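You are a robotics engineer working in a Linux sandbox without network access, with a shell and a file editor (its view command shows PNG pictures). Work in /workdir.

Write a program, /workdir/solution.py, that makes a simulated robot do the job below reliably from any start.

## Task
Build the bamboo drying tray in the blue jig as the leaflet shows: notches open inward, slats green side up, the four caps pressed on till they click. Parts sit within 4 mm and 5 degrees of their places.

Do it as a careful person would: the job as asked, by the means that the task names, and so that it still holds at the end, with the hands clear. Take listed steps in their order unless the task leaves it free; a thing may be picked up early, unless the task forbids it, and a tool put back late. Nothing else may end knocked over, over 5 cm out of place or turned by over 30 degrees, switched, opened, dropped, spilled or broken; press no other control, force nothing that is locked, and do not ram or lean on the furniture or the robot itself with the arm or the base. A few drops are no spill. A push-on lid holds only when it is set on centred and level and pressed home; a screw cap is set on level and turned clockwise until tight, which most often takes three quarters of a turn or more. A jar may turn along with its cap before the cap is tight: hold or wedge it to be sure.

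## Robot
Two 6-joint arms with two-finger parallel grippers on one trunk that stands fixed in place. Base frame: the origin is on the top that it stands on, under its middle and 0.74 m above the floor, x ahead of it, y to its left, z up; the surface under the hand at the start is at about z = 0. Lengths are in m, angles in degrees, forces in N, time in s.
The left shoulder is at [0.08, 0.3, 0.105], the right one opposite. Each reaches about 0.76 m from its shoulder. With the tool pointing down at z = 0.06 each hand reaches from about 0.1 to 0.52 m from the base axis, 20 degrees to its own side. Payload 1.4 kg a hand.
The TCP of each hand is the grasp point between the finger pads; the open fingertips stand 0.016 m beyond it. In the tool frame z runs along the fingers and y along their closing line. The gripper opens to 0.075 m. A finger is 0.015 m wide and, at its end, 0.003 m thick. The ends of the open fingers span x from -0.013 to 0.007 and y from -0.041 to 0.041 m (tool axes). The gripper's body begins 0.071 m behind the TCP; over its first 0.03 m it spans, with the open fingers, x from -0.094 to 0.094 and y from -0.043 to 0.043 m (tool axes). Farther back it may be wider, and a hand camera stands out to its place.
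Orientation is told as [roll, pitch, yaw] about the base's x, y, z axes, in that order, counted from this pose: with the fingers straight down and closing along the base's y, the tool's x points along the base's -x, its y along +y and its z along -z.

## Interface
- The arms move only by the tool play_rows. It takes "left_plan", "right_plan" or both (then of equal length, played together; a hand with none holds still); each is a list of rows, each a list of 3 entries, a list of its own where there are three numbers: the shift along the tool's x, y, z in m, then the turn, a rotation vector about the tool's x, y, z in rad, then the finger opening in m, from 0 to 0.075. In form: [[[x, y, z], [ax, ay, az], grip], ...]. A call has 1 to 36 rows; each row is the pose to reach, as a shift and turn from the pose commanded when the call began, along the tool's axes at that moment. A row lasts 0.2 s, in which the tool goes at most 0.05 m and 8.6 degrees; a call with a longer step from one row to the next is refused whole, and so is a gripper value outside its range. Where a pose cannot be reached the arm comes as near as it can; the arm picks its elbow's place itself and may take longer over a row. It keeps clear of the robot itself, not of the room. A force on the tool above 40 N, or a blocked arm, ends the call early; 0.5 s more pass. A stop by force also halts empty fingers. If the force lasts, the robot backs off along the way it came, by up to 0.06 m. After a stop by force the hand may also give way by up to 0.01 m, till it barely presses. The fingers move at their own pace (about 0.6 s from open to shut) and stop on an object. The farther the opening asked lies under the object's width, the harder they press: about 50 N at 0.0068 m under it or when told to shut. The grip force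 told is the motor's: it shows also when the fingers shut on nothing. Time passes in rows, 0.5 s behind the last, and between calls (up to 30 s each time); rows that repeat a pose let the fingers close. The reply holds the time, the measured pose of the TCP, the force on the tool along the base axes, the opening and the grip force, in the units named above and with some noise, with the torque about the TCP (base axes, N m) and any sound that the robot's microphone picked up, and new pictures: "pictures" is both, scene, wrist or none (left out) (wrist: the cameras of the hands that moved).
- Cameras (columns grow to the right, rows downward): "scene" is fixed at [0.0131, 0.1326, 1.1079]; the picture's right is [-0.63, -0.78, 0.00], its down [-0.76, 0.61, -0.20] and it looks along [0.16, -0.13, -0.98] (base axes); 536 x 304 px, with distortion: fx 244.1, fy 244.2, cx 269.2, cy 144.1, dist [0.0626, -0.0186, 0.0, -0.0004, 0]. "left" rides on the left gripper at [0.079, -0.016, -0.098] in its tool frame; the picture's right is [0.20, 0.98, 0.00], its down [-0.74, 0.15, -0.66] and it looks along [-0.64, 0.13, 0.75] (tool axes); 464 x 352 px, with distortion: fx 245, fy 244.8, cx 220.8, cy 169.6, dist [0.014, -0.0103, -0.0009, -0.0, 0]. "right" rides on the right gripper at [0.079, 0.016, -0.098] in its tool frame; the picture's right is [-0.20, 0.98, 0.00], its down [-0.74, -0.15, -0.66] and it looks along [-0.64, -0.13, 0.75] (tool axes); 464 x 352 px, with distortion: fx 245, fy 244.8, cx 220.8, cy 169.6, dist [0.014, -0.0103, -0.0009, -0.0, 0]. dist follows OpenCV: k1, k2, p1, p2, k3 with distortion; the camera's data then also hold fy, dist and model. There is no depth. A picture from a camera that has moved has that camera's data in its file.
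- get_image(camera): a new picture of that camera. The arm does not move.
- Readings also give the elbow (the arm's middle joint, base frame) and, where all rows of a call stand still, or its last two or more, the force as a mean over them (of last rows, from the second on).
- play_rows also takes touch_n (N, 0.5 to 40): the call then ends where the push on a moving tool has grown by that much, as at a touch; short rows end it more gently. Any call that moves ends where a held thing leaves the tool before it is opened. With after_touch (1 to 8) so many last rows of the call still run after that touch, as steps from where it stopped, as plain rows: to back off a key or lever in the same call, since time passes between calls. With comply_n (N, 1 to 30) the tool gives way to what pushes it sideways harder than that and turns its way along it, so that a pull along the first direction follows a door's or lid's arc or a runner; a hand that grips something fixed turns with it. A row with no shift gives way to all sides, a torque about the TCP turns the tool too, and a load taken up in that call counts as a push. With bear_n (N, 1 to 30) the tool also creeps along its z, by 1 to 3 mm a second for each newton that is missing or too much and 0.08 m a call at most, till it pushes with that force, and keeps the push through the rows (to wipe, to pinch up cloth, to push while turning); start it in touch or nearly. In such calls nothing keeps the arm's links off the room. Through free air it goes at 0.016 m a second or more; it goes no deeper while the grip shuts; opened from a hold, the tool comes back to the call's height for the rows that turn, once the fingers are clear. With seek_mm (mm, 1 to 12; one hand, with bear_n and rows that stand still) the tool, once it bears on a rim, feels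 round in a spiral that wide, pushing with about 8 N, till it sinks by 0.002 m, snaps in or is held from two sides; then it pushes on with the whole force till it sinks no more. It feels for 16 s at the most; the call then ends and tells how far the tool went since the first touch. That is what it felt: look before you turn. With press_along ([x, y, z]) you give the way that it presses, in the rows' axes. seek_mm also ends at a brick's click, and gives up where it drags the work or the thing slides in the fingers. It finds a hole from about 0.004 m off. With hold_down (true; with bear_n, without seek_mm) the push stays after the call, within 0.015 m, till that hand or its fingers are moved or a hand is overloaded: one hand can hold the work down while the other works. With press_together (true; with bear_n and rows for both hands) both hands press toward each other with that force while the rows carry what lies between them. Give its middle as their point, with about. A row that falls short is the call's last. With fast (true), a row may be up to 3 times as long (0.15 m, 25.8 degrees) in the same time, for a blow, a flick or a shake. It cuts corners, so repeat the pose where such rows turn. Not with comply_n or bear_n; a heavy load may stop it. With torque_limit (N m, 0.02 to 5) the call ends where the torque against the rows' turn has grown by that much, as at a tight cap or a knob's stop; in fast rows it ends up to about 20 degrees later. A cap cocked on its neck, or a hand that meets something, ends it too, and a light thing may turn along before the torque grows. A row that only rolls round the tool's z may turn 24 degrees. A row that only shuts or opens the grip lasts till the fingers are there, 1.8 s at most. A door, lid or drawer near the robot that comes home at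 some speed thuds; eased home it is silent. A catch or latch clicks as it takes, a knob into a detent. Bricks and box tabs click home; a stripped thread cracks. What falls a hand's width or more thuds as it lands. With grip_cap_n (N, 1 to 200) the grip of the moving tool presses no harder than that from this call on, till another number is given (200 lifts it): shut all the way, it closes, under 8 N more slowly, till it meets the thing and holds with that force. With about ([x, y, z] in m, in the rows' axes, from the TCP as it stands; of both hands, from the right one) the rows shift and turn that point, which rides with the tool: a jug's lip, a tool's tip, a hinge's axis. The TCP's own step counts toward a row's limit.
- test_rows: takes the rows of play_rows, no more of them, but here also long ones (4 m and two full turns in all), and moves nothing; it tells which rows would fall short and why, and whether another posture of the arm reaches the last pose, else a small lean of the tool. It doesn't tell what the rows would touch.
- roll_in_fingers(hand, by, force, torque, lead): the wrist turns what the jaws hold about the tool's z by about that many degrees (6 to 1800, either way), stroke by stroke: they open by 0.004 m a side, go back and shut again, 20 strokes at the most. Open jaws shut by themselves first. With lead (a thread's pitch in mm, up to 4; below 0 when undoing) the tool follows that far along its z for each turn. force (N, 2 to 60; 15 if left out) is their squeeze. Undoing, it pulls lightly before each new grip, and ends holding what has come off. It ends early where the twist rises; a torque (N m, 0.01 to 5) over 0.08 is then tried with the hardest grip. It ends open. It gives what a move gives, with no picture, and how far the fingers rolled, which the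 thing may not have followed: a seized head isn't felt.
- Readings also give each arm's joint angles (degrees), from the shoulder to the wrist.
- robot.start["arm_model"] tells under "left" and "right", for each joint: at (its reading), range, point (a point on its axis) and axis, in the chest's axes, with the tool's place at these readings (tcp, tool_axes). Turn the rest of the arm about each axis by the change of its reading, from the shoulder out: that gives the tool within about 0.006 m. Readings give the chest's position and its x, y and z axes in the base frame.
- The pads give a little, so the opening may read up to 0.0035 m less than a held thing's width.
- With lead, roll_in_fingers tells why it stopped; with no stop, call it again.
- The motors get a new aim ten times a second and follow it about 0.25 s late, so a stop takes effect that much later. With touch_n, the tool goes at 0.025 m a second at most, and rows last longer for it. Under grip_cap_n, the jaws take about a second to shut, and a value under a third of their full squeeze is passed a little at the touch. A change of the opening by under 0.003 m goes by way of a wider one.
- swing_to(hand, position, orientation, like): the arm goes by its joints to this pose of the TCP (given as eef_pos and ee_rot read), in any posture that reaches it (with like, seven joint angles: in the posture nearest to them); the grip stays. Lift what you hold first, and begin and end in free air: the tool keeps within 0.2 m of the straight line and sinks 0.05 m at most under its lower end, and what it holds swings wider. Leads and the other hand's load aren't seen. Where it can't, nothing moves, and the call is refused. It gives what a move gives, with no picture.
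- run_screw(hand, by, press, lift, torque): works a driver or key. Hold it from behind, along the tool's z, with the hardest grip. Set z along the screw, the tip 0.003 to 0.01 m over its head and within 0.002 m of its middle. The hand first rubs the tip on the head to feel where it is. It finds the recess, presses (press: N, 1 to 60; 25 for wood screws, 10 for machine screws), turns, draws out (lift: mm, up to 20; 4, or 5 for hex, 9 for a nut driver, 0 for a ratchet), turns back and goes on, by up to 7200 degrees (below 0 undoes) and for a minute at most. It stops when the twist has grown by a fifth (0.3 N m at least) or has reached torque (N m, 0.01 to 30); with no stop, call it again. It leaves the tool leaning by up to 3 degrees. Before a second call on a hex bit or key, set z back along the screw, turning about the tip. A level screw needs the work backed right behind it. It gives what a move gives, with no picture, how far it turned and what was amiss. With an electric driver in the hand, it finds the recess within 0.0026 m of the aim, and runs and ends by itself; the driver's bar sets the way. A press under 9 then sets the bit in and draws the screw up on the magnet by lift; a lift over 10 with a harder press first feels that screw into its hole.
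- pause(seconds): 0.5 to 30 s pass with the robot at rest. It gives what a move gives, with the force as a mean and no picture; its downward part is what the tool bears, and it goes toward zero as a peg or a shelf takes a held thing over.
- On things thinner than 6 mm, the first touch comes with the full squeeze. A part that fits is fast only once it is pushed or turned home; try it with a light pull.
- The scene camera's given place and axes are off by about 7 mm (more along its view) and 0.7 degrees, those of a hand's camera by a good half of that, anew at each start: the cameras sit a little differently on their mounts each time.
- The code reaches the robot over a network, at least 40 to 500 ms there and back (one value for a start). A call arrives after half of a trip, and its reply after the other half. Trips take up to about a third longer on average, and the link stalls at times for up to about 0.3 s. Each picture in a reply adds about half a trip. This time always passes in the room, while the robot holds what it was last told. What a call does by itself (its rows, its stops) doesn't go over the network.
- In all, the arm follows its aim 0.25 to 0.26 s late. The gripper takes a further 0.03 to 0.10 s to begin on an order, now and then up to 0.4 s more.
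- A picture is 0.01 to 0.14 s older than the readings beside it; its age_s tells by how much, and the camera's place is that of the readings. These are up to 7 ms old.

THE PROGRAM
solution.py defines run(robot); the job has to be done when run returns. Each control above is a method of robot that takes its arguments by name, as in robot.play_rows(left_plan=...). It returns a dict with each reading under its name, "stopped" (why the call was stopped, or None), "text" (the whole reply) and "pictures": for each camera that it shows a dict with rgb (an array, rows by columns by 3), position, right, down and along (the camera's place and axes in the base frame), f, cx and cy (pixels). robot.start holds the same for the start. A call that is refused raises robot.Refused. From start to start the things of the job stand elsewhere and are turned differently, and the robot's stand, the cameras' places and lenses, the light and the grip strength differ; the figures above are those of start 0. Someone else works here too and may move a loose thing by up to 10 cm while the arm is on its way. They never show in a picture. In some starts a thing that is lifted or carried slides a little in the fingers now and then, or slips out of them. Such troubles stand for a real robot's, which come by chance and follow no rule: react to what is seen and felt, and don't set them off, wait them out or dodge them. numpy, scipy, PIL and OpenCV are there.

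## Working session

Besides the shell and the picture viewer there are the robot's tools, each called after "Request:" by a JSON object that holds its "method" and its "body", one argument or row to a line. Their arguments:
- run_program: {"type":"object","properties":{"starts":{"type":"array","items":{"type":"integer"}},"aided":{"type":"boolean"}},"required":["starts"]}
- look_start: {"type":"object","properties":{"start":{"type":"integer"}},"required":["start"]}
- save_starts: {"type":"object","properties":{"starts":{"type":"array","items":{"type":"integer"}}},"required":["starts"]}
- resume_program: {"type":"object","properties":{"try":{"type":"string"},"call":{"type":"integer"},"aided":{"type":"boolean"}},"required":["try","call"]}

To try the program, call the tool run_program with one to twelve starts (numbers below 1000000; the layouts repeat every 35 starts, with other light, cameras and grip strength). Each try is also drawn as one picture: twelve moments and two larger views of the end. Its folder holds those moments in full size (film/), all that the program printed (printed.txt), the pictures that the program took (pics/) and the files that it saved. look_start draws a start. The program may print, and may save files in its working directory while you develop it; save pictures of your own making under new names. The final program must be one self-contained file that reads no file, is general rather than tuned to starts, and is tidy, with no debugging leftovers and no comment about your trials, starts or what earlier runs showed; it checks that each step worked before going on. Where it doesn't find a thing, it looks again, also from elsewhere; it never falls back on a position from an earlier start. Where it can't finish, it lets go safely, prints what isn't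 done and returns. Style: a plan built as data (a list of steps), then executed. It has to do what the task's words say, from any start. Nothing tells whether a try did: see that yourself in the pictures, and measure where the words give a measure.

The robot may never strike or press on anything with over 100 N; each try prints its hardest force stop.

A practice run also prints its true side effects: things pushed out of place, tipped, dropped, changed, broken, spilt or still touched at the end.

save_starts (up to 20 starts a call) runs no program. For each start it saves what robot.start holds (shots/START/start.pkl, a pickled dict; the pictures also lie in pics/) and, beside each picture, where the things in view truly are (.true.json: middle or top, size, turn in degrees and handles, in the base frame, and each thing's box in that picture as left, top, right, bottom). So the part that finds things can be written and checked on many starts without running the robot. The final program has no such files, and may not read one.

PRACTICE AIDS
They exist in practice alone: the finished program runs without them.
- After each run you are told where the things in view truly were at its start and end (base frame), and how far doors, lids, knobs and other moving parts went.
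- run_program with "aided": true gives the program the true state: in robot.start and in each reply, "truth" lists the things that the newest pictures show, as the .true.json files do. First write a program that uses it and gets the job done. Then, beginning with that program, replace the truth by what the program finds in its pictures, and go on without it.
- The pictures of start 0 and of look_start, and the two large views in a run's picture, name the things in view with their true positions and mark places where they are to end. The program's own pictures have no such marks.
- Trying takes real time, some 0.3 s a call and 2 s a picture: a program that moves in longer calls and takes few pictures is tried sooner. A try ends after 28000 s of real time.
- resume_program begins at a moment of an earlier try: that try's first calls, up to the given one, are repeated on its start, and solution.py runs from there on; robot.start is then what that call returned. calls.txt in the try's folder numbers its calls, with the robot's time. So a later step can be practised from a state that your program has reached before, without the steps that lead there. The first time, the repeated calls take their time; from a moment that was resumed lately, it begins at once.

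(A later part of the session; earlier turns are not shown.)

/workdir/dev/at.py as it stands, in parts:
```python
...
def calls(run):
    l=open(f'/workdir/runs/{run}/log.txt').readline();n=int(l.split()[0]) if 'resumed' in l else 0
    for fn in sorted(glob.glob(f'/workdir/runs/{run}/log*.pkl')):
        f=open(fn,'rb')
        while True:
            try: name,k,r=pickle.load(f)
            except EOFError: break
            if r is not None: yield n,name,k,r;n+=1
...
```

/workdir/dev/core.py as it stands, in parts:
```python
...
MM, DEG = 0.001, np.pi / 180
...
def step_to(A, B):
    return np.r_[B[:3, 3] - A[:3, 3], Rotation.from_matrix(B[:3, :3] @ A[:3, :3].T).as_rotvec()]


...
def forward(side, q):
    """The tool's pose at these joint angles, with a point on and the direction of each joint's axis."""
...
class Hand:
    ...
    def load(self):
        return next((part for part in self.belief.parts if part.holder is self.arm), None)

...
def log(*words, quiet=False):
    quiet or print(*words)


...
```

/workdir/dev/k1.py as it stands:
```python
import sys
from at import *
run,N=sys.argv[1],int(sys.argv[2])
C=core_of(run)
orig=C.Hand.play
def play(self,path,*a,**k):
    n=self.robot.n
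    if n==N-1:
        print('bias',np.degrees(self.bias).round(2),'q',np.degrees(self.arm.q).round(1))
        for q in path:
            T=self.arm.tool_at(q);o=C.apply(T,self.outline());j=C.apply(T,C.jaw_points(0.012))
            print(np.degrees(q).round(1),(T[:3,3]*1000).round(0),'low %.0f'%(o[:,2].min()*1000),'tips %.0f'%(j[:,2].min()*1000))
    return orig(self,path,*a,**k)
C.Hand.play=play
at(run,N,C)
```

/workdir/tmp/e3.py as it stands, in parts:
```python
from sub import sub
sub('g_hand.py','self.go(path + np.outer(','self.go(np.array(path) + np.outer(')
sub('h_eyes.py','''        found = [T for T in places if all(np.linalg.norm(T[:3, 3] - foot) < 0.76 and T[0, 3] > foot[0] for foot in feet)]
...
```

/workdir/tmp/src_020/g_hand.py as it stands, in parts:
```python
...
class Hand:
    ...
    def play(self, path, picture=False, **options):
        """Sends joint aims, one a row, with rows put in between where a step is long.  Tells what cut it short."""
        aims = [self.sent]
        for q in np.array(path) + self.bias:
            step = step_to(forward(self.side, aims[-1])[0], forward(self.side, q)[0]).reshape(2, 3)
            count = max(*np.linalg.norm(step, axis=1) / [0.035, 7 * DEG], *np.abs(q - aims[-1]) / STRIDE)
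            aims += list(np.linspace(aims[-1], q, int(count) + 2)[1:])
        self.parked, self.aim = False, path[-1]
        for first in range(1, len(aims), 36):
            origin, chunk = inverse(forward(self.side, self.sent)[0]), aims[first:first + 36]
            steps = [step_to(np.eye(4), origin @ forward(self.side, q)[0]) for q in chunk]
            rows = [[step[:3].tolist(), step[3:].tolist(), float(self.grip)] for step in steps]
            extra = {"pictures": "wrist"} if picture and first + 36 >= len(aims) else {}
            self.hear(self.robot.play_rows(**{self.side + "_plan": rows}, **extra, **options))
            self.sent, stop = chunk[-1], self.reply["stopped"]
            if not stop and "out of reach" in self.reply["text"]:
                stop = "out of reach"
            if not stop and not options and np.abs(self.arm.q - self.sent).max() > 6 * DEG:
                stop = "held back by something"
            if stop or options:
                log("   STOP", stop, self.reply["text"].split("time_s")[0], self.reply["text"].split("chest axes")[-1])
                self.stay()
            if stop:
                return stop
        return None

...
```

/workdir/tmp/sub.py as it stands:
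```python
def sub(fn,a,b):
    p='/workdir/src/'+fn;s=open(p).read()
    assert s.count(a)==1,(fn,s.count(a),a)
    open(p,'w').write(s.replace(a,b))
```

```bash
cd /workdir/dev; cat at.py; python3 k1.py 021_start111 49 2>&1| cut -c1-200 | tail -24
```

```text
"""at(run,N): the job as it stood at the look after call N (replayed from the last checkpoint with the run's own core)"""
import sys,glob,pickle,importlib.util,os
os.environ['OPENBLAS_NUM_THREADS']='1'
import numpy as np
class End(BaseException): pass
class Refused(Exception): pass
def calls(run):
    l=open(f'/workdir/runs/{run}/log.txt').readline();n=int(l.split()[0]) if 'resumed' in l else 0
    for fn in sorted(glob.glob(f'/workdir/runs/{run}/log*.pkl')):
        f=open(fn,'rb')
        while True:
            try: name,k,r=pickle.load(f)
            except EOFError: break
            if r is not None: yield n,name,k,r;n+=1
class R:
    Refused=Refused
    def __init__(s,run,n0,stop):
        s.it=calls(run);s.n=n0;s.stop=stop
        for n,_,_,r in s.it:
            if n==0 or not hasattr(s,'start'): s.start=r
            if n>=n0: break
    def __getattr__(s,name):
        if name.startswith('_') or name=='start': raise AttributeError(name)
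        def f(**k):
            if s.n>=s.stop: raise End
            s.n,nm,k0,r=next(s.it)
            assert nm==name,(s.n,nm,name)
            return r
        return f
def core_of(run):
    sp=importlib.util.spec_from_file_location('core',f'/workdir/runs/{run}/core_used.py');C=importlib.util.module_from_spec(sp);sys.modules['core']=C;sp.loader.exec_module(C);return C
def at(run,N,C=None,method='look',verbose=False):
    C=C or core_of(run);C.log=(lambda *a,quiet=False:quiet or print(*a)) if verbose else lambda *a,**k:None
    cks=[(int(os.path.basename(f).split('_')[2][4:]),f) for f in glob.glob(f'/workdir/runs/{run}/ckpt_*')]
    n0,fn=max([c for c in cks if c[0]<N or c[0]==0],default=(0,None));r=R(run,n0,N+(method!='look')*999)
    class U(pickle.Unpickler):
        def persistent_load(s,i): return r if i=='R' else C.FORMS[i[0]][i[1]]
    got=[];cls=C.Eyes if hasattr(C.Eyes,method) else C.Job;orig=getattr(cls,method)
    def look(self,*a,**k):
        if r.n>=N: got.append((a,k));raise End
        return orig(self,*a,**k)
    setattr(cls,method,look)
    try:
        job=U(open(fn,'rb')).load();job.run(C.make_plan()[int(os.path.basename(fn).split('_')[1]):])
    except End: pass
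    setattr(cls,method,orig)
    return C,job,got[0] if got else None
[  5.5 -13.5 102.7  64.6   5.1 -11.7] [  -4. -265.  182.] low 166 tips 166
[  7.4  -9.3 100.9  61.9   6.9 -15.4] [  17. -251.  176.] low 160 tips 160
[  9.4  -4.9  98.6  59.7   8.8 -19.1] [  39. -236.  170.] low 154 tips 153
[ 11.4  -0.3  95.7  58.   10.6 -22.8] [  59. -218.  164.] low 148 tips 147
[ 13.4   4.5  92.1  56.9  12.5 -26.5] [  78. -199.  157.] low 141 tips 141
[ 15.5   9.5  87.9  56.4  14.3 -30.1] [  96. -179.  151.] low 135 tips 135
[ 17.6  14.8  83.   56.6  16.1 -33.8] [ 113. -156.  145.] low 129 tips 129
[ 19.7  20.3  77.1  57.5  18.  -37.5] [ 129. -132.  139.] low 123 tips 122
[ 21.8  26.3  70.   59.4  19.8 -41.2] [ 143. -106.  132.] low 116 tips 116
[ 24.   32.9  61.3  62.3  21.5 -45. ] [156. -79. 126.] low 110 tips 110
[ 26.2  40.7  49.8  67.   23.2 -48.7] [167. -51. 120.] low 104 tips 104
[ 28.4  52.2  30.7  75.9  24.8 -52.6] [177. -21. 114.] low 98 tips 98
[ 28.4  52.1  30.7  75.9  24.8 -52.6] [177. -21. 114.] low 98 tips 98
[ 28.4  52.1  30.7  75.9  24.8 -52.6] [177. -21. 114.] low 98 tips 98
[ 28.4  52.1  30.8  75.8  24.8 -52.6] [177. -21. 114.] low 98 tips 98
[ 28.4  52.1  30.8  75.8  24.8 -52.6] [177. -21. 114.] low 98 tips 98
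[ 28.5  54.4  28.7  75.6  24.8 -52.5] [183. -18. 105.] low 88 tips 88
[ 28.5  57.   25.8  75.8  24.8 -52.4] [188. -14.  96.] low 79 tips 79
[ 28.6  55.7  30.6  72.3  24.8 -52.4] [190. -13.  86.] low 70 tips 70
[ 28.6  58.6  27.3  72.8  24.8 -52.3] [195. -10.  77.] low 61 tips 61
[ 28.7  57.7  31.2  69.7  24.8 -52.3] [197.  -9.  68.] low 52 tips 52
[ 28.7  60.9  27.1  70.5  24.7 -52.2] [202.  -5.  59.] low 43 tips 43
[ 28.7  60.9  27.1  70.5  24.7 -52.2] [202.  -5.  59.] low 43 tips 43
[ 28.7  60.9  27.1  70.5  24.7 -52.2] [202.  -5.  59.] low 43 tips 43
```

```bash
cd /workdir; grep -n -A14 "def joints(" src/*.py | cut -d- -f2- | cut -c1-160; ls -d runs/*/ | wc -l; ls runs/*/log.pkl | wc -l; du -sh runs; grep -h -c "held back" runs/01[5-9]*/log.txt | paste -sd' '; grep -h "STOP" runs/01[3-9]*/log.txt | grep -v "STOP None" | cut -c1-120 | head -30
```

```text
src/d_belief.py:82:    def joints(self, T):
83-        """The joint readings that put the tool at these poses, and the least room left to any limit."""
84-        T = inverse(self.base_pose()) @ T
85-        q, bent = joints_for(self.side, T)
86-        q = q - (self.joint_errors(q, self.state.mean) if q.ndim == 1 else self.state.mean[self.zeros])
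87-        room = np.minimum(np.minimum(q - LIMITS[:, 0], LIMITS[:, 1] - q).min(-1), 4 * body_gap(self.side, q, T))
88-        return q, np.minimum(room, np.minimum(bent, q[..., 2] - BEND) - 10 * DEG)
89-
90-    def tool_at(self, q):
91-        return self.base_pose() @ forward(self.side, q + self.joint_errors(q, self.state.mean))[0]
92-
93-    def bodies(self, tool):
94-        jaws = [tool @ pose((0, s * self.opening / 2, 0)) for s in (1, -1)]
95-        return [*zip(FINGERS[self.side], jaws), (PALM, tool)]
96-
67
36
11G	runs
0 0 0 0 0 0 0 0 0 0 0 0 0 0 0 0 0 0 0 0 0 0 0 0
 450   2303  3588|    STOP False  : [[1.0, 0.0, 0.0001], [0.0, 1.0, 0.0], [-0.0001, 0.0, 1.0]]
 463   2355  3676|    STOP False  : [[1.0, 0.0, 0.0001], [0.0, 1.0, 0.0], [-0.0001, 0.0, 1.0]]
 492   2481  3880|    STOP False  : [[1.0, 0.0, 0.0001], [0.0, 1.0, 0.0], [-0.0001, 0.0, 1.0]]
 519   2604  4094|    STOP False  : [[1.0, 0.0, 0.0001], [0.0, 1.0, 0.0], [-0.0001, 0.0, 1.0]]
 392   1899  2904|    STOP False  : [[1.0, 0.0, 0.0001], [0.0, 1.0, 0.0], [-0.0001, 0.0, 1.0]]
 406   1956  3000|    STOP False  : [[1.0, 0.0, 0.0001], [0.0, 1.0, -0.0001], [-0.0001, 0.0001, 1.0]]
 424   2040  3152|    STOP False  : [[1.0, 0.0, 0.0001], [0.0, 1.0, 0.0], [-0.0001, 0.0, 1.0]]
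 436   2096  3235|    STOP stopped in row 14 (right hand): the force on the tool passed its limit at 40 N (the readings 
 443   2121  3271|    STOP stopped in row 9 (right hand): the force on the tool passed its limit at 40 N (the readings a
 460   2202  3413|    STOP False  : [[1.0, 0.0, 0.0001], [0.0, 1.0, -0.0001], [-0.0001, 0.0001, 1.0]]
 262   1195  1845|    STOP stopped in row 10 (left hand): the force on the tool passed its limit at 40 N (the readings a
 357   1652  2488|    STOP False  : [[1.0, 0.0, 0.0001], [0.0, 1.0, 0.0], [-0.0001, 0.0, 1.0]]
 371   1706  2578|    STOP False  : [[1.0, 0.0, 0.0001], [0.0, 1.0, 0.0], [-0.0001, 0.0, 1.0]]
 373   1710  2592|    STOP False  : [[1.0, 0.0, 0.0002], [0.0, 1.0, -0.0001], [-0.0002, 0.0001, 1.0]]
 375   1715  2607|    STOP False  : [[1.0, 0.0, 0.0002], [0.0, 1.0, -0.0001], [-0.0002, 0.0001, 1.0]]
 391   1803  2728|    STOP False  : [[1.0, 0.0, 0.0002], [0.0, 1.0, -0.0001], [-0.0002, 0.0001, 1.0]]
 393   1807  2740|    STOP False  : [[1.0, 0.0, 0.0003], [0.0, 1.0, -0.0001], [-0.0003, 0.0001, 1.0]]
 395   1812  2754|    STOP False  : [[1.0, 0.0, 0.0001], [0.0, 1.0, 0.0], [-0.0001, 0.0, 1.0]]
 409   1884  2873|    STOP False  : [[1.0, 0.0, 0.0002], [0.0, 1.0, -0.0001], [-0.0002, 0.0001, 1.0]]
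 411   1888  2887|    STOP False  : [[1.0, 0.0, 0.0003], [0.0, 1.0, -0.0001], [-0.0003, 0.0001, 1.0]]
 413   1893  2903|    STOP False  : [[1.0, 0.0, 0.0001], [0.0, 1.0, 0.0], [-0.0001, 0.0, 1.0]]
 430   1962  3036|    STOP False  : [[1.0, 0.0, 0.0001], [0.0, 1.0, 0.0], [-0.0001, 0.0, 1.0]]
 331   1575  2407|    STOP False  : [[1.0, 0.0, 0.0001], [0.0, 1.0, 0.0], [-0.0001, 0.0, 1.0]]
 333   1579  2421|    STOP False  : [[1.0, 0.0, 0.0001], [0.0, 1.0, 0.0], [-0.0001, 0.0, 1.0]]
 335   1584  2436|    STOP False  : [[1.0, 0.0, 0.0002], [0.0, 1.0, 0.0], [-0.0002, 0.0, 1.0]]
 352   1678  2572|    STOP False  : [[1.0, 0.0, 0.0001], [0.0, 1.0, 0.0], [-0.0001, 0.0, 1.0]]
 354   1683  2584|    STOP False  : [[1.0, 0.0, 0.0002], [0.0, 1.0, 0.0], [-0.0002, 0.0, 1.0]]
 356   1687  2596|    STOP False  : [[1.0, 0.0, 0.0001], [0.0, 1.0, 0.0], [-0.0001, 0.0, 1.0]]
 373   1778  2721|    STOP False  : [[1.0, 0.0, 0.0001], [0.0, 1.0, 0.0], [-0.0001, 0.0, 1.0]]
 375   1783  2733|    STOP False  : [[1.0, 0.0, 0.0002], [0.0, 1.0, 0.0], [-0.0002, 0.0, 1.0]]
```

```bash
cd /workdir/dev; cat > e1.py <<'E'
import glob,pickle,sys,numpy as np,os
from at import calls
rows=[]
for d in sorted(glob.glob('/workdir/runs/01[6-9]_*')+glob.glob('/workdir/runs/021*')):
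    run=os.path.basename(d)
    if not os.path.exists(d+'/log.txt') or not glob.glob(d+'/log*.pkl'): continue
    try:
        for n,name,k,r in calls(run):
            if name!='play_rows': continue
            s='left' if 'left_plan' in k else 'right'
            rows.append((run,n,s,r[s+'_joint angles'],r[s+'_wrist_force'],r['stopped'],'out of reach' in r['text'],'bear_n' in k,k[s+'_plan'],r[s+'_eef_pos'],r[s+'_ee_rot']))
    except Exception as e: print(run,repr(e)[:50])
pickle.dump(rows,open('/workdir/tmp/e1.pkl','wb'))
el=np.array([r[3][3] for r in rows]);F=np.array([np.linalg.norm(r[4]) for r in rows]);st=np.array([bool(r[5]) for r in rows]);oo=np.array([r[6] for r in rows])
for a,b in zip([0,20,24,28,32,36,40,50,70],[20,24,28,32,36,40,50,70,180]):
    m=(el>=a)&(el<b)
    if m.any(): print(a,b,m.sum(),'F med %.1f max %.1f'%(np.median(F[m]),F[m].max()),'stops',st[m].sum(),'oor',oo[m].sum())
for r in rows:
    if r[5] or r[6]: print(r[0],r[1],r[2],r[3],r[4],str(r[5])[:30],r[6])
E
time python3 e1.py | cut -c1-170 | head -50
```

```text
20 24 1 F med 5.8 max 5.8 stops 0 oor 0
24 28 35 F med 4.9 max 11.5 stops 0 oor 0
28 32 110 F med 5.6 max 14.0 stops 1 oor 0
32 36 108 F med 5.1 max 13.5 stops 0 oor 0
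36 40 138 F med 4.9 max 16.2 stops 0 oor 0
40 50 661 F med 4.7 max 14.7 stops 1 oor 0
50 70 1613 F med 3.2 max 13.2 stops 0 oor 0
70 180 7799 F med 2.1 max 32.6 stops 6 oor 7
017_start35 103 right [26.5, 23.2, 0.0, 81.4, 82.9, 83.6, -56.0] [0.6, 0.0, 1.3] stopped in row 35 (right hand) False
017_start43 99 right [-18.6, 11.9, 0.0, 96.1, 61.6, 87.1, -9.1] [-0.1, 0.7, -0.7] stopped in row 8 (right hand): False
017_start43 115 right [6.4, -6.9, 0.0, 114.7, 67.9, 99.1, 76.5] [-1.5, 1.4, -1.6] stopped in row 29 (right hand) False
017_start43 130 right [5.7, -11.5, 0.0, 116.6, 74.9, 84.9, -108.8] [-1.4, -0.8, -0.4] stopped in row 8 (right hand): False
017_start54 368 left [71.4, -31.9, 0.0, 152.9, 28.1, 73.3, -26.1] [0.3, -0.9, 1.6] None True
017_start60 239 left [94.4, -27.6, 0.0, 144.3, 50.7, 77.9, -54.7] [0.5, -2.8, 3.1] None True
019_start40 194 left [14.5, 4.5, 0.0, 103.0, 62.1, 74.0, -61.0] [-0.2, -0.2, -0.1] stopped in row 12 (left hand): False
019_start40 266 left [74.1, -31.0, 0.0, 152.4, 24.8, 72.8, -24.8] [1.0, 0.8, 0.7] None True
019_start40 417 left [24.6, -7.5, 0.0, 104.3, 52.6, 100.4, 18.6] [-2.2, 1.8, -1.6] None True
019_start42 280 left [7.2, 56.8, 0.0, 44.1, 53.1, 104.5, 34.1] [2.7, 0.0, 1.2] stopped in row 1 (left hand):  False
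019_start49 393 left [27.2, 1.1, 0.0, 97.7, 49.3, 100.5, 19.1] [0.5, 0.6, 0.6] None True
019_start52 305 left [99.9, -32.8, 0.0, 138.4, 66.8, 79.0, -49.0] [-0.7, 1.4, 6.8] stopped in row 6 (left hand):  False
019_start52 326 left [104.4, -27.1, 0.0, 137.2, 67.0, 88.7, -46.1] [-6.3, 0.0, 28.8] None True
019_start52 330 left [86.4, -35.2, 0.0, 152.3, 51.4, 77.0, 116.1] [1.1, 1.9, 1.6] None True
021_start111 50 right [28.6, 61.3, 0.0, 31.0, 69.2, 65.7, -52.4] [12.7, 5.8, 1.4] stopped in row 19 (right hand) False
real	0m4.566s
user	0m1.731s
sys	0m2.314s
```

```bash
cd /workdir/tmp; python3 - <<'E'
from sub import sub
sub('g_hand.py','''                log("   STOP", stop, self.reply["text"].split("time_s")[0], self.reply["text"].split("chest axes")[-1])
''','''                log("   STOP", str(stop)[:40], len(chunk), "sent", np.round(self.sent / DEG, 1), "off", np.round((self.arm.q - self.sent) / DEG, 1), np.round(step_to(forward(self.side, self.sent)[0], forward(self.side, self.arm.q)[0]) * np.repeat([1 / MM, 1 / DEG], 3), 1), self.reply[self.side + "_wrist_force"])
''')
E
cd ..; python3 dev/make.py; echo '{"until":6,"limit":1250}' > dev/cfg.json
```

```text
(no output)
```

Request:
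{"method": "run_program", "body": {
  "starts": [111]
}}

```text
start 111: the program ran to its end; ended at 746 s after 159 calls; force stops 8, the hardest at 40 N; side effects: none; picture: runs/022_start111/film.png
truly, at the start (base frame, m): pinned foot batten middle [0.492, -0.003, 0.028], turned 1.0 degrees; notched rail middle [0.365, -0.21, 0.009], turned -1.0 degrees; brown cover strip middle [0.334, -0.303, 0.005], turned -3.0 degrees; pinned foot batten middle [0.543, 0.017, 0.028], turned -4.0 degrees; notched rail middle [0.376, -0.253, 0.009], turned 0.0 degrees; brown cover strip middle [0.379, -0.357, 0.005], turned -1.0 degrees; green bamboo slat middle [0.231, 0.281, 0.005], turned 1.0 degrees; green bamboo slat middle [0.308, 0.286, 0.005], turned 9.0 degrees; green bamboo slat middle [0.115, 0.117, 0.005], turned 153.0 degrees; green bamboo slat middle [0.367, 0.278, 0.005], turned -173.0 degrees; green bamboo slat middle [0.408, 0.263, 0.005], turned 1.0 degrees; green bamboo slat middle [0.47, 0.22, 0.005], turned 155.0 degrees; green bamboo slat middle [0.711, 0.289, 0.005], turned 122.0 degrees; green bamboo slat middle [0.542, 0.257, 0.005], turned -2.0 degrees; green bamboo slat middle [0.601, 0.301, 0.005], turned -1.0 degrees; bamboo pin cap middle [0.502, -0.156, 0.01], turned 34.0 degrees
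truly, at the end (base frame, m): pinned foot batten middle [0.332, 0.127, 0.04], turned 90.0 degrees; notched rail middle [0.405, -0.005, 0.035], turned 90.0 degrees; brown cover strip middle [0.334, -0.303, 0.005], turned -3.0 degrees; pinned foot batten middle [0.333, -0.137, 0.04], turned 90.0 degrees; notched rail middle [0.261, -0.005, 0.035], turned -90.0 degrees; brown cover strip middle [0.379, -0.357, 0.005], turned -1.0 degrees; green bamboo slat middle [0.231, 0.281, 0.005], turned 1.0 degrees; green bamboo slat middle [0.308, 0.286, 0.005], turned 9.0 degrees; green bamboo slat middle [0.115, 0.117, 0.005], turned 153.0 degrees; green bamboo slat middle [0.367, 0.278, 0.005], turned -173.0 degrees; green bamboo slat middle [0.408, 0.263, 0.005], turned 1.0 degrees; green bamboo slat middle [0.47, 0.22, 0.005], turned 155.0 degrees; green bamboo slat middle [0.711, 0.289, 0.005], turned 122.0 degrees; green bamboo slat middle [0.542, 0.257, 0.005], turned -2.0 degrees; green bamboo slat middle [0.601, 0.301, 0.005], turned -1.0 degrees; bamboo pin cap middle [0.502, -0.156, 0.01], turned 34.0 degrees
l passed its limit at 40 N (the readings are from after the stop); the commanded pose is now the measured one
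While trying to fit the rail at x = -0.072, y = +0.000 of the jig: the right arm was stopped: stopped in row 5 (right hand): the force on the tool passed its limit at 40 N (the readings are from after the stop); the commanded pose is now the measured one
While trying to fit the rail at x = -0.072, y = +0.000 of the jig: the right arm was stopped: held back by something
While trying to fit the rail at x = -0.072, y = +0.000 of the jig: the right arm was stopped: stopped in row 7 (right hand): the force on the tool passed its limit at 40 N (the readings are from after the stop); the commanded pose is now the measured one
While trying to fit the rail at x = -0.072, y = +0.000 of the jig: the right arm was stopped: stopped in row 12 (right hand): the force on the tool passed its limit at 40 N (the readings are from after the stop); the commanded pose is now the measured one
While trying to fit the rail at x = -0.072, y = +0.000 of the jig: the right arm was stopped: stopped in row 10 (right hand): the force on the tool passed its limit at 40 N (the readings are from after the stop); the commanded pose is now the measured one
While trying to fit the rail at x = -0.072, y = +0.000 of the jig: the right arm was stopped: held back by something
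While trying to fit the rail at x = -0.072, y = +0.000 of the jig: the right arm was stopped: held back by something
Not done: check the rails
Not done: fit the slat at x = +0.000, y = -0.108 of the jig
Not done: fit the slat at x = +0.000, y = -0.081 of the jig
Not done: fit the slat at x = +0.000, y = -0.054 of the jig
Not done: fit the slat at x = +0.000, y = -0.027 of the jig
Not done: fit the slat at x = +0.000, y = +0.000 of the jig
Not done: fit the slat at x = +0.000, y = +0.027 of the jig
Not done: fit the slat at x = +0.000, y = +0.054 of the jig
Not done: fit the slat at x = +0.000, y = +0.081 of the jig
Not done: fit the slat at x = +0.000, y = +0.108 of the jig
Not done: check the slats
Not done: fit the strip at x = +0.072, y = +0.000 of the jig
Not done: fit the strip at x = -0.072, y = +0.000 of the jig
Not done: check the strips
Not done: fit the cap at x = +0.072, y = -0.132 of the jig
Not done: fit the cap at x = -0.072, y = -0.132 of the jig
Not done: fit the cap at x = +0.072, y = +0.132 of the jig
Not done: fit the cap at x = -0.072, y = +0.132 of the jig
END calls 159 sim 745.6 real 964 cpu 64
```

```bash
cd /workdir; cut -c1-230 runs/022_start111/log.txt | sed -n '/STEP 2/,$p' | grep -E "STOP|STEP|jig: (fit|lay)|settle \[.*(  [1-9]\.| -?[1-9]\.)" | cut -c1-200 | grep -v PRINT | head -70
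```

```text
  46    257   304| STEP 2 fit the batten at x = +0.000, y = -0.132 of the jig
  46    257   305| fit the batten at x = +0.000, y = -0.132 of the jig: fit right cost 1.1 form 0 tilt 28 at -0.021 opening 0.037 from [ 0.212  0.022 -0.   ]
  49    278   328| fit the batten at x = +0.000, y = -0.132 of the jig: fit right cost 1.4 form 0 tilt 36 at -0.022 opening 0.037 from [ 0.216  0.035 -0.   ]
  50    280   331|    STOP stopped in row 5 (right hand): the force 21 sent [ 26.8  60.2  30.2  62.7  31.9 -52.1] off [ 1.5 -2.6 -0.5  6.6 -7.8  0.1] [-16.1 -16.6  13.4  -7.8  -0.2  -1.9] [2.9, 1.3, 0
  51    281   333| fit the batten at x = +0.000, y = -0.132 of the jig: fit left cost 2.5 form 0 tilt 36 at 0.022 opening 0.037 from [ 0.216  0.035 -0.   ]
  56    310   361|    settle [ 0.42  0.83  0.52 -0.3   0.08  0.06] [ 4.3  2.  -7.2]
  56    310   362| fit the batten at x = +0.000, y = -0.132 of the jig: fit left cost 2.9 form 0 tilt 36 at 0.022 opening 0.037 from [ 0.213  0.021 -0.   ]
  58    322   374|    settle [ 0.2  -0.   -0.78  0.02  0.18 -0.06] [3.5 1.1 3.6]
  59    326   377|    settle [ 0.08  0.12 -0.13 -0.28 -0.33 -0.04] [ 2.  -1.2  0.9]
  64    349   412|    settle [ 0.25  0.26 -0.06  0.1  -0.86  0.25] [-0.7  1.4 -3.4]
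  65    354   419|    settle [ 0.15  0.16 -0.07 -0.13 -0.22 -0.03] [ 0.7  0.  -1.3]
  66    358   424|    settle [-0.02 -0.3  -0.12  0.2   0.06  0.06] [-0.2  0.5  2.5]
  68    362   429|    settle [ 0.05  0.28 -0.13  0.11  0.19  0.18] [ 0.7  1.3 -2.2]
  70    372   439| STEP 3 check the battens
  74    394   462| STEP 4 fit the rail at x = +0.072, y = +0.000 of the jig
  74    394   462| fit the rail at x = +0.072, y = +0.000 of the jig: fit right cost 0.7 form 0 tilt 20 at -0.075 opening 0.035 from [ 0.034 -0.206 -0.   ]
  77    411   479|    settle [-0.19  0.01 -0.24  0.    0.2  -0.2 ] [1.6 0.3 1.4]
  81    429   509|    settle [-0.1   0.18  0.2  -0.05 -0.16 -0.02] [-0.2 -1.2 -2.1]
  82    434   519|    settle [ 0.03  0.15  0.23  0.18 -0.16 -0.03] [-1.5 -1.3 -2.3]
  87    456   559|    settle [-0.16 -0.34  0.19 -0.24 -0.01  0.07] [ 0.6 -0.8  1.3]
  88    461   568|    settle [-0.06 -0.37 -0.35  0.04  0.09 -0.09] [1.6 1.  3.6]
  90    466   574|    settle [-0.03  0.43 -0.17 -0.21  0.33  0.04] [ 0.9  1.5 -1.9]
  92    475   584| STEP 5 fit the rail at x = -0.072, y = +0.000 of the jig
  92    475   585| fit the rail at x = -0.072, y = +0.000 of the jig: lay right cost 5.8 form 0 tilt 20 at -0.005 opening 0.035 from [ 0.045 -0.249 -0.   ]
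  94    489   601|    settle [-0.23 -0.17 -0.31 -0.18  0.34 -0.05] [3.  0.2 2.3]
  95    494   606|    settle [-0.2  -0.2  -0.43 -0.08  0.27  0.  ] [3.4 0.3 3.2]
  96    496   609|    settle [-0.06 -0.49 -0.25 -0.18 -0.08  0.02] [ 2.8 -0.1  3.5]
 101    520   651|    settle [ 0.04 -0.39  0.06  0.08 -0.31  0.07] [ 0.5 -0.3  3.2]
 103    524   656|    settle [ 0.01 -0.01  0.55 -0.61  0.22 -0.06] [ 0.6  1.  -2.1]
 103    524   657| fit the rail at x = -0.072, y = +0.000 of the jig: fit right cost 2.8 form 0 tilt 15 at 0.087 opening 0.035 from [ 0.215 -0.11   0.   ]
 104    533   666|    STOP held back by something 36 sent [24.4 48.7 35.9 85.1  1.4  7.4] off [ 0.1  0.9 -0.5 -7.6  0.2 -0.5] [30.6 14.9 -2.4  3.1 -6.6  0.6] [2.5, 0.6, -1.2]
 105    534   668| fit the rail at x = -0.072, y = +0.000 of the jig: fit right cost 3.0 form 0 tilt 0 at -0.020 opening 0.035 from [ 0.215 -0.11   0.   ]
 106    542   676|    STOP held back by something 35 sent [13.7 59.  30.7 84.5  1.7 95.3] off [ -0.1  -1.3   2.2 -10.6  -0.3  -0.4] [36.4  7.   8.4  1.9 -9.4  0.2] [-11.0, -3.1, -5.7]
 107    543   678| fit the rail at x = -0.072, y = +0.000 of the jig: fit right cost 3.3 form 0 tilt 0 at 0.019 opening 0.035 from [ 0.215 -0.11   0.   ]
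 108    545   681|    STOP stopped in row 6 (right hand): the force 29 sent [18.3 58.4 31.7 84.   1.8 99.9] off [ -4.8   0.5  -2.6 -15.9  -0.5  -4.8] [ 81.6 -25.9  26.6   3.3 -17.9  -0.2] [-0.5, 0.0, 
 109    546   682| fit the rail at x = -0.072, y = +0.000 of the jig: fit right cost 4.0 form 0 tilt 20 at -0.112 opening 0.035 from [ 0.215 -0.11   0.   ]
 110    553   688|    STOP held back by something 27 sent [  9.9  59.4  28.5  86.3 -18.4  91.5] off [  0.1  -1.1   1.2 -14.7   0.1   0.1] [ 57.2  11.9  19.    2.7 -14.5   0. ] [-14.2, -4.1, -6.9]
 111    554   690| fit the rail at x = -0.072, y = +0.000 of the jig: fit right cost 4.4 form 0 tilt 0 at 0.054 opening 0.035 from [ 0.215 -0.11   0.   ]
 112    556   692|    STOP stopped in row 4 (right hand): the force 32 sent [ 22.2  59.2  30.   84.8   1.8 103.7] off [-12.   -2.2  -0.9 -15.8 -20.  -12. ] [ 110.  -149.8   35.5  -16.9  -22.5   -5.6] 
 113    557   695| fit the rail at x = -0.072, y = +0.000 of the jig: lay right cost 4.6 form 0 tilt 28 at 0.016 opening 0.035 from [ 0.215 -0.11   0.   ]
 114    560   697|    STOP stopped in row 5 (right hand): the force 36 sent [ 17.5  48.2  37.3  80.3  27.6 -66.6] off [ -7.2   8.2  -7.4  -9.8 -45.9 158.4] [ 108.1  -96.2  -21.2   37.2   20.7 -160.9] 
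 115    561   699| fit the rail at x = -0.072, y = +0.000 of the jig: fit right cost 4.9 form 0 tilt 15 at 0.105 opening 0.035 from [ 0.215 -0.11   0.   ]
 116    568   707|    STOP held back by something 27 sent [ 23.3  61.9  28.6  80.1  16.5 105.3] off [ -0.   -0.5   1.1 -10.8  -0.4   0.1] [34.8 13.5 10.8  3.7 -9.5 -0.2] [-25.6, -9.8, -9.8]
 117    570   710| fit the rail at x = -0.072, y = +0.000 of the jig: lay right cost 5.0 form 0 tilt 0 at -0.019 opening 0.035 from [ 0.215 -0.11   0.   ]
 118    573   713|    STOP stopped in row 7 (right hand): the force 36 sent [ 24.8  39.1  54.4  86.6   2.4 -22.7] off [ -1.8  19.9 -25.  -17.7  13.6 127.8] [ 143.6  152.8   -7.2   26.    19.9 -123.1] 
 119    574   716| fit the rail at x = -0.072, y = +0.000 of the jig: lay right cost 5.2 form 0 tilt 36 at 0.110 opening 0.035 from [ 0.215 -0.11   0.   ]
 120    578   719|    STOP stopped in row 12 (right hand): the forc 36 sent [30.3 51.7 29.9 75.  10.3 -9.2] off [-7.6  4.6 -2.  -6.   4.3 88.3] [ 60.7  17.3   4.4  28.6  32.8 -83.8] [0.4, 1.1, -1.7]
 121    580   722| fit the rail at x = -0.072, y = +0.000 of the jig: lay right cost 5.6 form 0 tilt 36 at -0.025 opening 0.035 from [ 0.215 -0.11   0.   ]
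 122    584   725|    STOP stopped in row 10 (right hand): the forc 36 sent [ 13.5  43.7  46.   75.9  32.  -66.6] off [  7.4  11.8 -17.4  -5.6 -17.1 116.4] [ 21.4  99.2  -0.4  13.2  43.8 -96. ] [-10.5
 123    584   728| fit the rail at x = -0.072, y = +0.000 of the jig: lay right cost 5.4 form 0 tilt 15 at -0.087 opening 0.035 from [ 0.215 -0.11   0.   ]
 125    598   740|    STOP held back by something 15 sent [ 21.   61.1  30.3  85.7 -13.3 -77.1] off [  0.2  -0.8   1.2 -13.2   0.5   0.3] [ 44.4  20.7   7.2   5.1 -11.8   0. ] [-13.5, -6.3, -6.7]
 126    599   743| fit the rail at x = -0.072, y = +0.000 of the jig: lay right cost 5.6 form 0 tilt 0 at -0.054 opening 0.035 from [ 0.215 -0.11   0.   ]
 127    606   749|    STOP held back by something 26 sent [ 19.9  60.   28.7  85.5   1.5 -78.5] off [  0.3  -0.7  -0.2 -14.3  -0.4   0.4] [ 55.7  21.7  18.7   4.9 -14.3  -0.2] [-14.5, -5.2, -8.6]
 128    607   752| fit the rail at x = -0.072, y = +0.000 of the jig: lay right cost 5.7 form 0 tilt 15 at -0.000 opening 0.035 from [ 0.215 -0.11   0.   ]
 131    626   769|    settle [ 0.17  0.77  1.39 -0.3  -0.29  0.06] [ -4.8  -0.4 -12.4]
 137    651   810|    settle [-0.02 -0.19 -0.35  0.57 -0.13  0.14] [-1.1 -0.3  3. ]
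 139    656   814|    settle [-0.07  0.74  0.49  0.05 -0.03  0.08] [-3.5 -0.8 -5.4]
 139    656   815| fit the rail at x = -0.072, y = +0.000 of the jig: fit right cost 0.4 form 0 tilt 20 at 0.075 opening 0.035 from [ 0.092 -0.249  0.   ]
 142    674   833|    settle [ 0.12 -0.27 -0.52  0.82 -0.01 -0.08] [-0.2  0.5  3.1]
 143    676   835|    settle [ 0.06 -0.31 -0.58  0.71 -0.03  0.02] [0.5 0.3 3.4]
 148    700   880|    settle [-0.16  0.16  0.12  0.38  0.37  0.12] [-2.  -1.7 -1.5]
 149    704   886|    settle [ 0.05  0.4  -0.17  0.2   0.42  0.01] [-1.4  0.6 -1.2]
 150    708   893|    settle [0.11 0.16 0.02 0.07 0.02 0.09] [-1.1 -0.2 -1. ]
 154    728   941|    settle [-0.02 -0.23 -0.28  0.23  0.06 -0.06] [0.1 0.2 2.2]
 156    732   948|    settle [ 0.03  0.24  0.14 -0.15  0.23  0.03] [-1.1 -0.1 -1.8]
```

```bash
cd /workdir/dev; python3 - <<'E'
import pickle,numpy as np
from at import calls
rows=pickle.load(open('/workdir/tmp/e1.pkl','rb'))
n=0
for r in rows:
    q=r[3]
    if q[3]<42 and q[4]>76: n+=1;print(r[0],r[1],r[2],q,r[9]) if n%3==0 else 0
print(n)
for n,name,k,r in calls('022_start111'):
    if n in (48,49,50,103,104,105,106,107,108,110,116,125,127,129,130,131):
        q=np.radians(r['right_joint angles']);rr=.02+.2641*np.sin(q[1])+.2522*np.sin(q[1]+q[3]-.24);z=.105+.2641*np.cos(q[1])+.2522*np.cos(q[1]+q[3]-.24)
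        print(n,name[:5],r['right_eef_pos'],r['right_ee_rot'],r['right_joint angles'],'j4 at',np.round([.06+rr*np.cos(q[0]),-.3+rr*np.sin(q[0]),z],3),r['right_wrist_force'],r['right_moment'],r['text'].split('time_s')[0][:60].strip())
    if n==0: print(r['arm_model']['right']['range'])
E
```

```text
017_start43 362 right [-12.8, 54.8, 0.0, 36.4, 80.3, 96.8, 50.1] [0.541, -0.3949, 0.0678]
017_start43 466 right [13.2, 54.7, 0.0, 40.6, 76.7, 97.5, 56.6] [0.5384, -0.1726, 0.0499]
017_start48 138 left [61.6, 49.9, 0.0, 38.4, 81.2, 107.9, 58.6] [0.3048, -0.1214, 0.0984]
017_start48 410 right [17.5, 49.2, 0.0, 38.1, 81.4, 69.0, -82.1] [0.535, -0.1302, 0.1073]
017_start48 475 right [19.5, 59.6, 0.0, 27.0, 76.3, 89.3, 3.9] [0.5462, -0.1224, 0.0703]
017_start48 500 right [20.3, 59.0, 0.0, 33.5, 79.0, 53.8, 84.0] [0.4977, 0.004, 0.1086]
017_start48 519 right [27.8, 60.5, 0.0, 28.3, 76.6, 52.6, -86.9] [0.516, 0.0149, 0.0745]
017_start48 540 right [24.4, 50.8, 0.0, 34.9, 80.8, 69.2, -74.9] [0.5169, -0.0718, 0.1096]
017_start54 219 left [61.8, 54.0, 0.0, 36.2, 78.6, 113.4, 60.2] [0.3254, -0.1298, 0.0781]
017_start54 240 left [60.4, 46.6, 0.0, 41.3, 82.6, 109.3, 60.7] [0.3103, -0.1024, 0.1112]
017_start55 137 right [42.3, 56.6, 0.0, 33.4, 81.7, 82.2, -41.3] [0.425, 0.0234, 0.0656]
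017_start60 169 left [61.3, 55.4, 0.0, 28.9, 83.6, 101.2, 57.4] [0.2983, -0.1435, 0.095]
017_start60 175 left [61.9, 51.4, 0.0, 37.6, 77.6, 104.7, 58.0] [0.3028, -0.1421, 0.091]
017_start62 131 left [60.9, 48.3, 0.0, 34.5, 84.3, 102.1, 61.0] [0.2937, -0.1267, 0.1279]
017_start62 235 left [5.7, 62.6, 0.0, 30.0, 77.7, 116.5, 78.2] [0.5947, 0.2822, 0.0352]
017_start62 238 left [5.8, 63.5, 0.0, 28.2, 79.1, 116.6, 78.1] [0.5936, 0.2822, 0.0349]
019_start36 116 right [18.8, 49.8, 0.0, 36.4, 87.0, 73.0, -69.3] [0.5069, -0.1375, 0.1063]
019_start39 370 right [16.7, 57.5, 0.0, 32.1, 79.2, 73.2, -60.6] [0.5483, -0.1412, 0.0646]
019_start40 109 right [32.2, 53.4, 0.0, 41.1, 86.7, 88.1, 110.4] [0.4506, 0.0009, 0.0636]
019_start42 157 left [12.8, 53.8, 0.0, 39.6, 82.2, 68.5, -80.2] [0.5354, 0.1706, 0.0613]
019_start46 164 right [29.7, 54.3, 0.0, 36.5, 85.4, 81.9, -62.2] [0.4807, -0.0769, 0.0708]
019_start46 192 right [19.7, 56.9, 0.0, 28.0, 82.1, 57.0, -68.3] [0.528, -0.0729, 0.0978]
019_start46 344 right [-5.7, 56.3, 0.0, 27.6, 83.9, 77.3, -46.6] [0.5568, -0.3445, 0.0925]
019_start49 179 left [62.2, 54.2, 0.0, 35.8, 79.1, 103.6, 60.2] [0.2964, -0.1448, 0.0753]
019_start49 187 left [62.6, 51.3, 0.0, 38.2, 77.4, 106.9, 60.7] [0.3023, -0.143, 0.0895]
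019_start49 392 right [44.6, 54.7, 0.0, 28.5, 83.4, 92.0, 4.6] [0.4065, 0.039, 0.1021]
019_start52 262 right [11.5, 56.4, 0.0, 37.5, 77.6, 68.9, -71.1] [0.5559, -0.1779, 0.0503]
019_start52 287 left [65.3, 49.6, 0.0, 36.3, 85.0, 99.5, 64.2] [0.2505, -0.142, 0.1091]
019_start57 34 left [23.0, 58.8, 0.0, 38.6, 81.5, 63.2, -73.2] [0.495, 0.0748, 0.0283]
019_start57 70 right [62.4, 50.5, 0.0, 35.1, 85.0, 107.3, 58.1] [0.2948, 0.1193, 0.1067]
019_start57 140 left [58.2, 52.6, 0.0, 32.3, 86.4, 113.5, 55.6] [0.3413, -0.0909, 0.1047]
019_start59 233 left [10.7, 54.1, 0.0, 39.0, 85.3, 69.0, -79.3] [0.5285, 0.1919, 0.0612]
019_start59 378 right [-15.8, 57.5, 0.0, 32.0, 81.7, 94.9, 50.5] [0.5431, -0.4167, 0.0651]
019_start66 228 left [60.0, 54.1, 0.0, 35.6, 82.1, 104.0, 58.9] [0.3091, -0.1234, 0.0764]
019_start66 235 left [60.1, 54.9, 0.0, 33.5, 83.5, 103.6, 59.4] [0.3068, -0.1251, 0.0787]
019_start66 240 left [60.2, 54.7, 0.0, 35.2, 82.9, 103.3, 59.6] [0.3046, -0.1238, 0.0725]
019_start69 76 right [22.2, 60.4, 0.0, 31.5, 76.1, 65.3, -66.5] [0.538, -0.0701, 0.0466]
019_start69 251 right [7.9, 59.5, 0.0, 30.9, 79.5, 57.0, -75.5] [0.571, -0.1735, 0.0628]
019_start69 255 right [8.3, 62.6, 0.0, 32.1, 77.3, 56.1, -75.6] [0.5718, -0.1674, 0.0308]
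019_start69 391 right [31.2, 58.2, 0.0, 36.1, 78.0, 84.0, -45.5] [0.4904, -0.0553, 0.0412]
121
[[-148.0, 173.0], [-88.0, 118.0], [0.0, 0.0], [2.0, 175.0], [-88.0, 88.0], [2.0, 178.0], [-118.0, 118.0]]
48 play_ [0.5018, -0.0418, 0.1325] [-3.9, -31.7, 81.1] [26.5, 43.1, 0.0, 45.1, 68.8, 67.1, -48.8] j4 at [ 0.457 -0.102  0.365] [-8.0, -3.3, -4.0] [-0.01, -0.07, -0.06] 
49 play_ [0.5275, -0.0035, 0.0753] [-3.8, -31.8, 86.3] [28.6, 58.7, 0.0, 29.8, 69.8, 65.8, -52.0] j4 at [ 0.489 -0.066  0.309] [-4.7, -3.6, -1.7] [-0.05, -0.03, 0.01] 
50 play_ [0.5317, -0.0045, 0.0875] [-5.7, -32.7, 87.1] [28.4, 57.7, 0.0, 29.4, 69.5, 65.9, -52.0] j4 at [ 0.487 -0.069  0.318] [2.9, 1.3, 0.4] [0.04, -0.06, 0.0] 
103 play_ [0.5456, -0.1131, 0.0483] [-5.3, -23.4, 99.9] [18.5, 56.3, 0.0, 38.6, 75.7, 67.9, -78.4] j4 at [ 0.524 -0.145  0.29 ] [9.9, 3.7, 1.4] [0.04, 0.07, 0.01] 
104 play_ [0.5027, -0.0876, 0.1157] [3.8, -17.3, 17.2] [24.4, 49.7, 0.0, 35.1, 77.6, 88.4, 6.9] j4 at [ 0.479 -0.11   0.358] [2.5, 0.6, -1.2] [0.35, -0.77, 0.04] 
105 swing [0.5055, -0.0869, 0.116] [4.0, -18.1, 17.0] [24.4, 49.4, 0.0, 35.6, 76.5, 88.3, 7.0] j4 at [ 0.478 -0.11   0.358] [-6.4, -2.0, -3.0] [0.02, -0.09, 0.0] 
106 play_ [0.5892, -0.1228, 0.0733] [15.2, 2.6, -80.8] [13.6, 57.8, 0.0, 32.9, 74.0, 88.6, 94.9] j4 at [ 0.535 -0.185  0.303] [-11.0, -3.1, -5.7] [0.25, -1.04, 0.01] 
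107 swing [0.5895, -0.1239, 0.0679] [14.9, 2.6, -81.0] [13.5, 58.0, 0.0, 33.7, 73.3, 88.7, 95.0] j4 at [ 0.537 -0.185  0.298] [-7.6, -1.5, -3.8] [-0.01, -0.07, -0.04] 
108 play_ [0.622, -0.1164, 0.0924] [23.7, 3.2, -80.6] [13.5, 59.0, 0.0, 29.0, 68.2, 88.7, 95.0] j4 at [ 0.536 -0.186  0.309] [-0.5, 0.0, -2.0] [0.03, -0.05, 0.0] 
110 play_ [0.6273, -0.2098, 0.0828] [21.9, -16.5, -88.1] [10.1, 58.3, 0.0, 29.6, 71.6, 108.2, 91.6] j4 at [ 0.54  -0.215  0.313] [-14.2, -4.1, -6.9] [0.3, -1.63, 0.02] 
116 play_ [0.562, 0.0097, 0.0814] [15.7, 19.9, -76.6] [23.2, 61.6, 0.0, 29.3, 69.5, 73.9, 105.4] j4 at [ 0.518 -0.104  0.287] [-25.6, -9.8, -9.8] [0.5, -1.24, 0.03] 
125 play_ [0.599, -0.1749, 0.0676] [-18.4, 8.4, 94.9] [21.2, 60.5, 0.0, 31.1, 72.8, 102.8, -76.8] j4 at [ 0.523 -0.12   0.288] [-13.5, -6.3, -6.7] [0.57, -1.38, 0.0] 
127 play_ [0.6061, -0.1416, 0.0804] [-20.3, -5.2, 99.4] [20.2, 59.3, 0.0, 28.7, 71.1, 89.0, -78.1] j4 at [ 0.52  -0.131  0.308] [-14.5, -5.2, -8.6] [0.54, -1.65, -0.05] 
129 play_ [0.4461, -0.1619, 0.1074] [4.8, 6.8, -43.0] [11.4, 37.4, 0.0, 60.4, 82.2, 81.7, 54.7] j4 at [ 0.483 -0.215  0.341] [-11.5, -1.4, -6.5] [0.07, -0.62, 0.03] 
130 play_ [0.5454, -0.1147, 0.0591] [4.8, 16.2, -80.0] [11.1, 55.9, 0.0, 41.8, 77.0, 74.0, 92.6] j4 at [ 0.54  -0.206  0.28 ] [-7.3, -2.2, -0.9] [0.0, -0.15, 0.01] 
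131 play_ [0.5412, -0.113, 0.0316] [3.2, 16.0, -81.0] [11.5, 55.8, 0.0, 48.0, 72.2, 74.1, 93.4] j4 at [ 0.541 -0.202  0.253] [-0.4, 0.5, -0.3] [0.01, -0.01, 0.02] 
```

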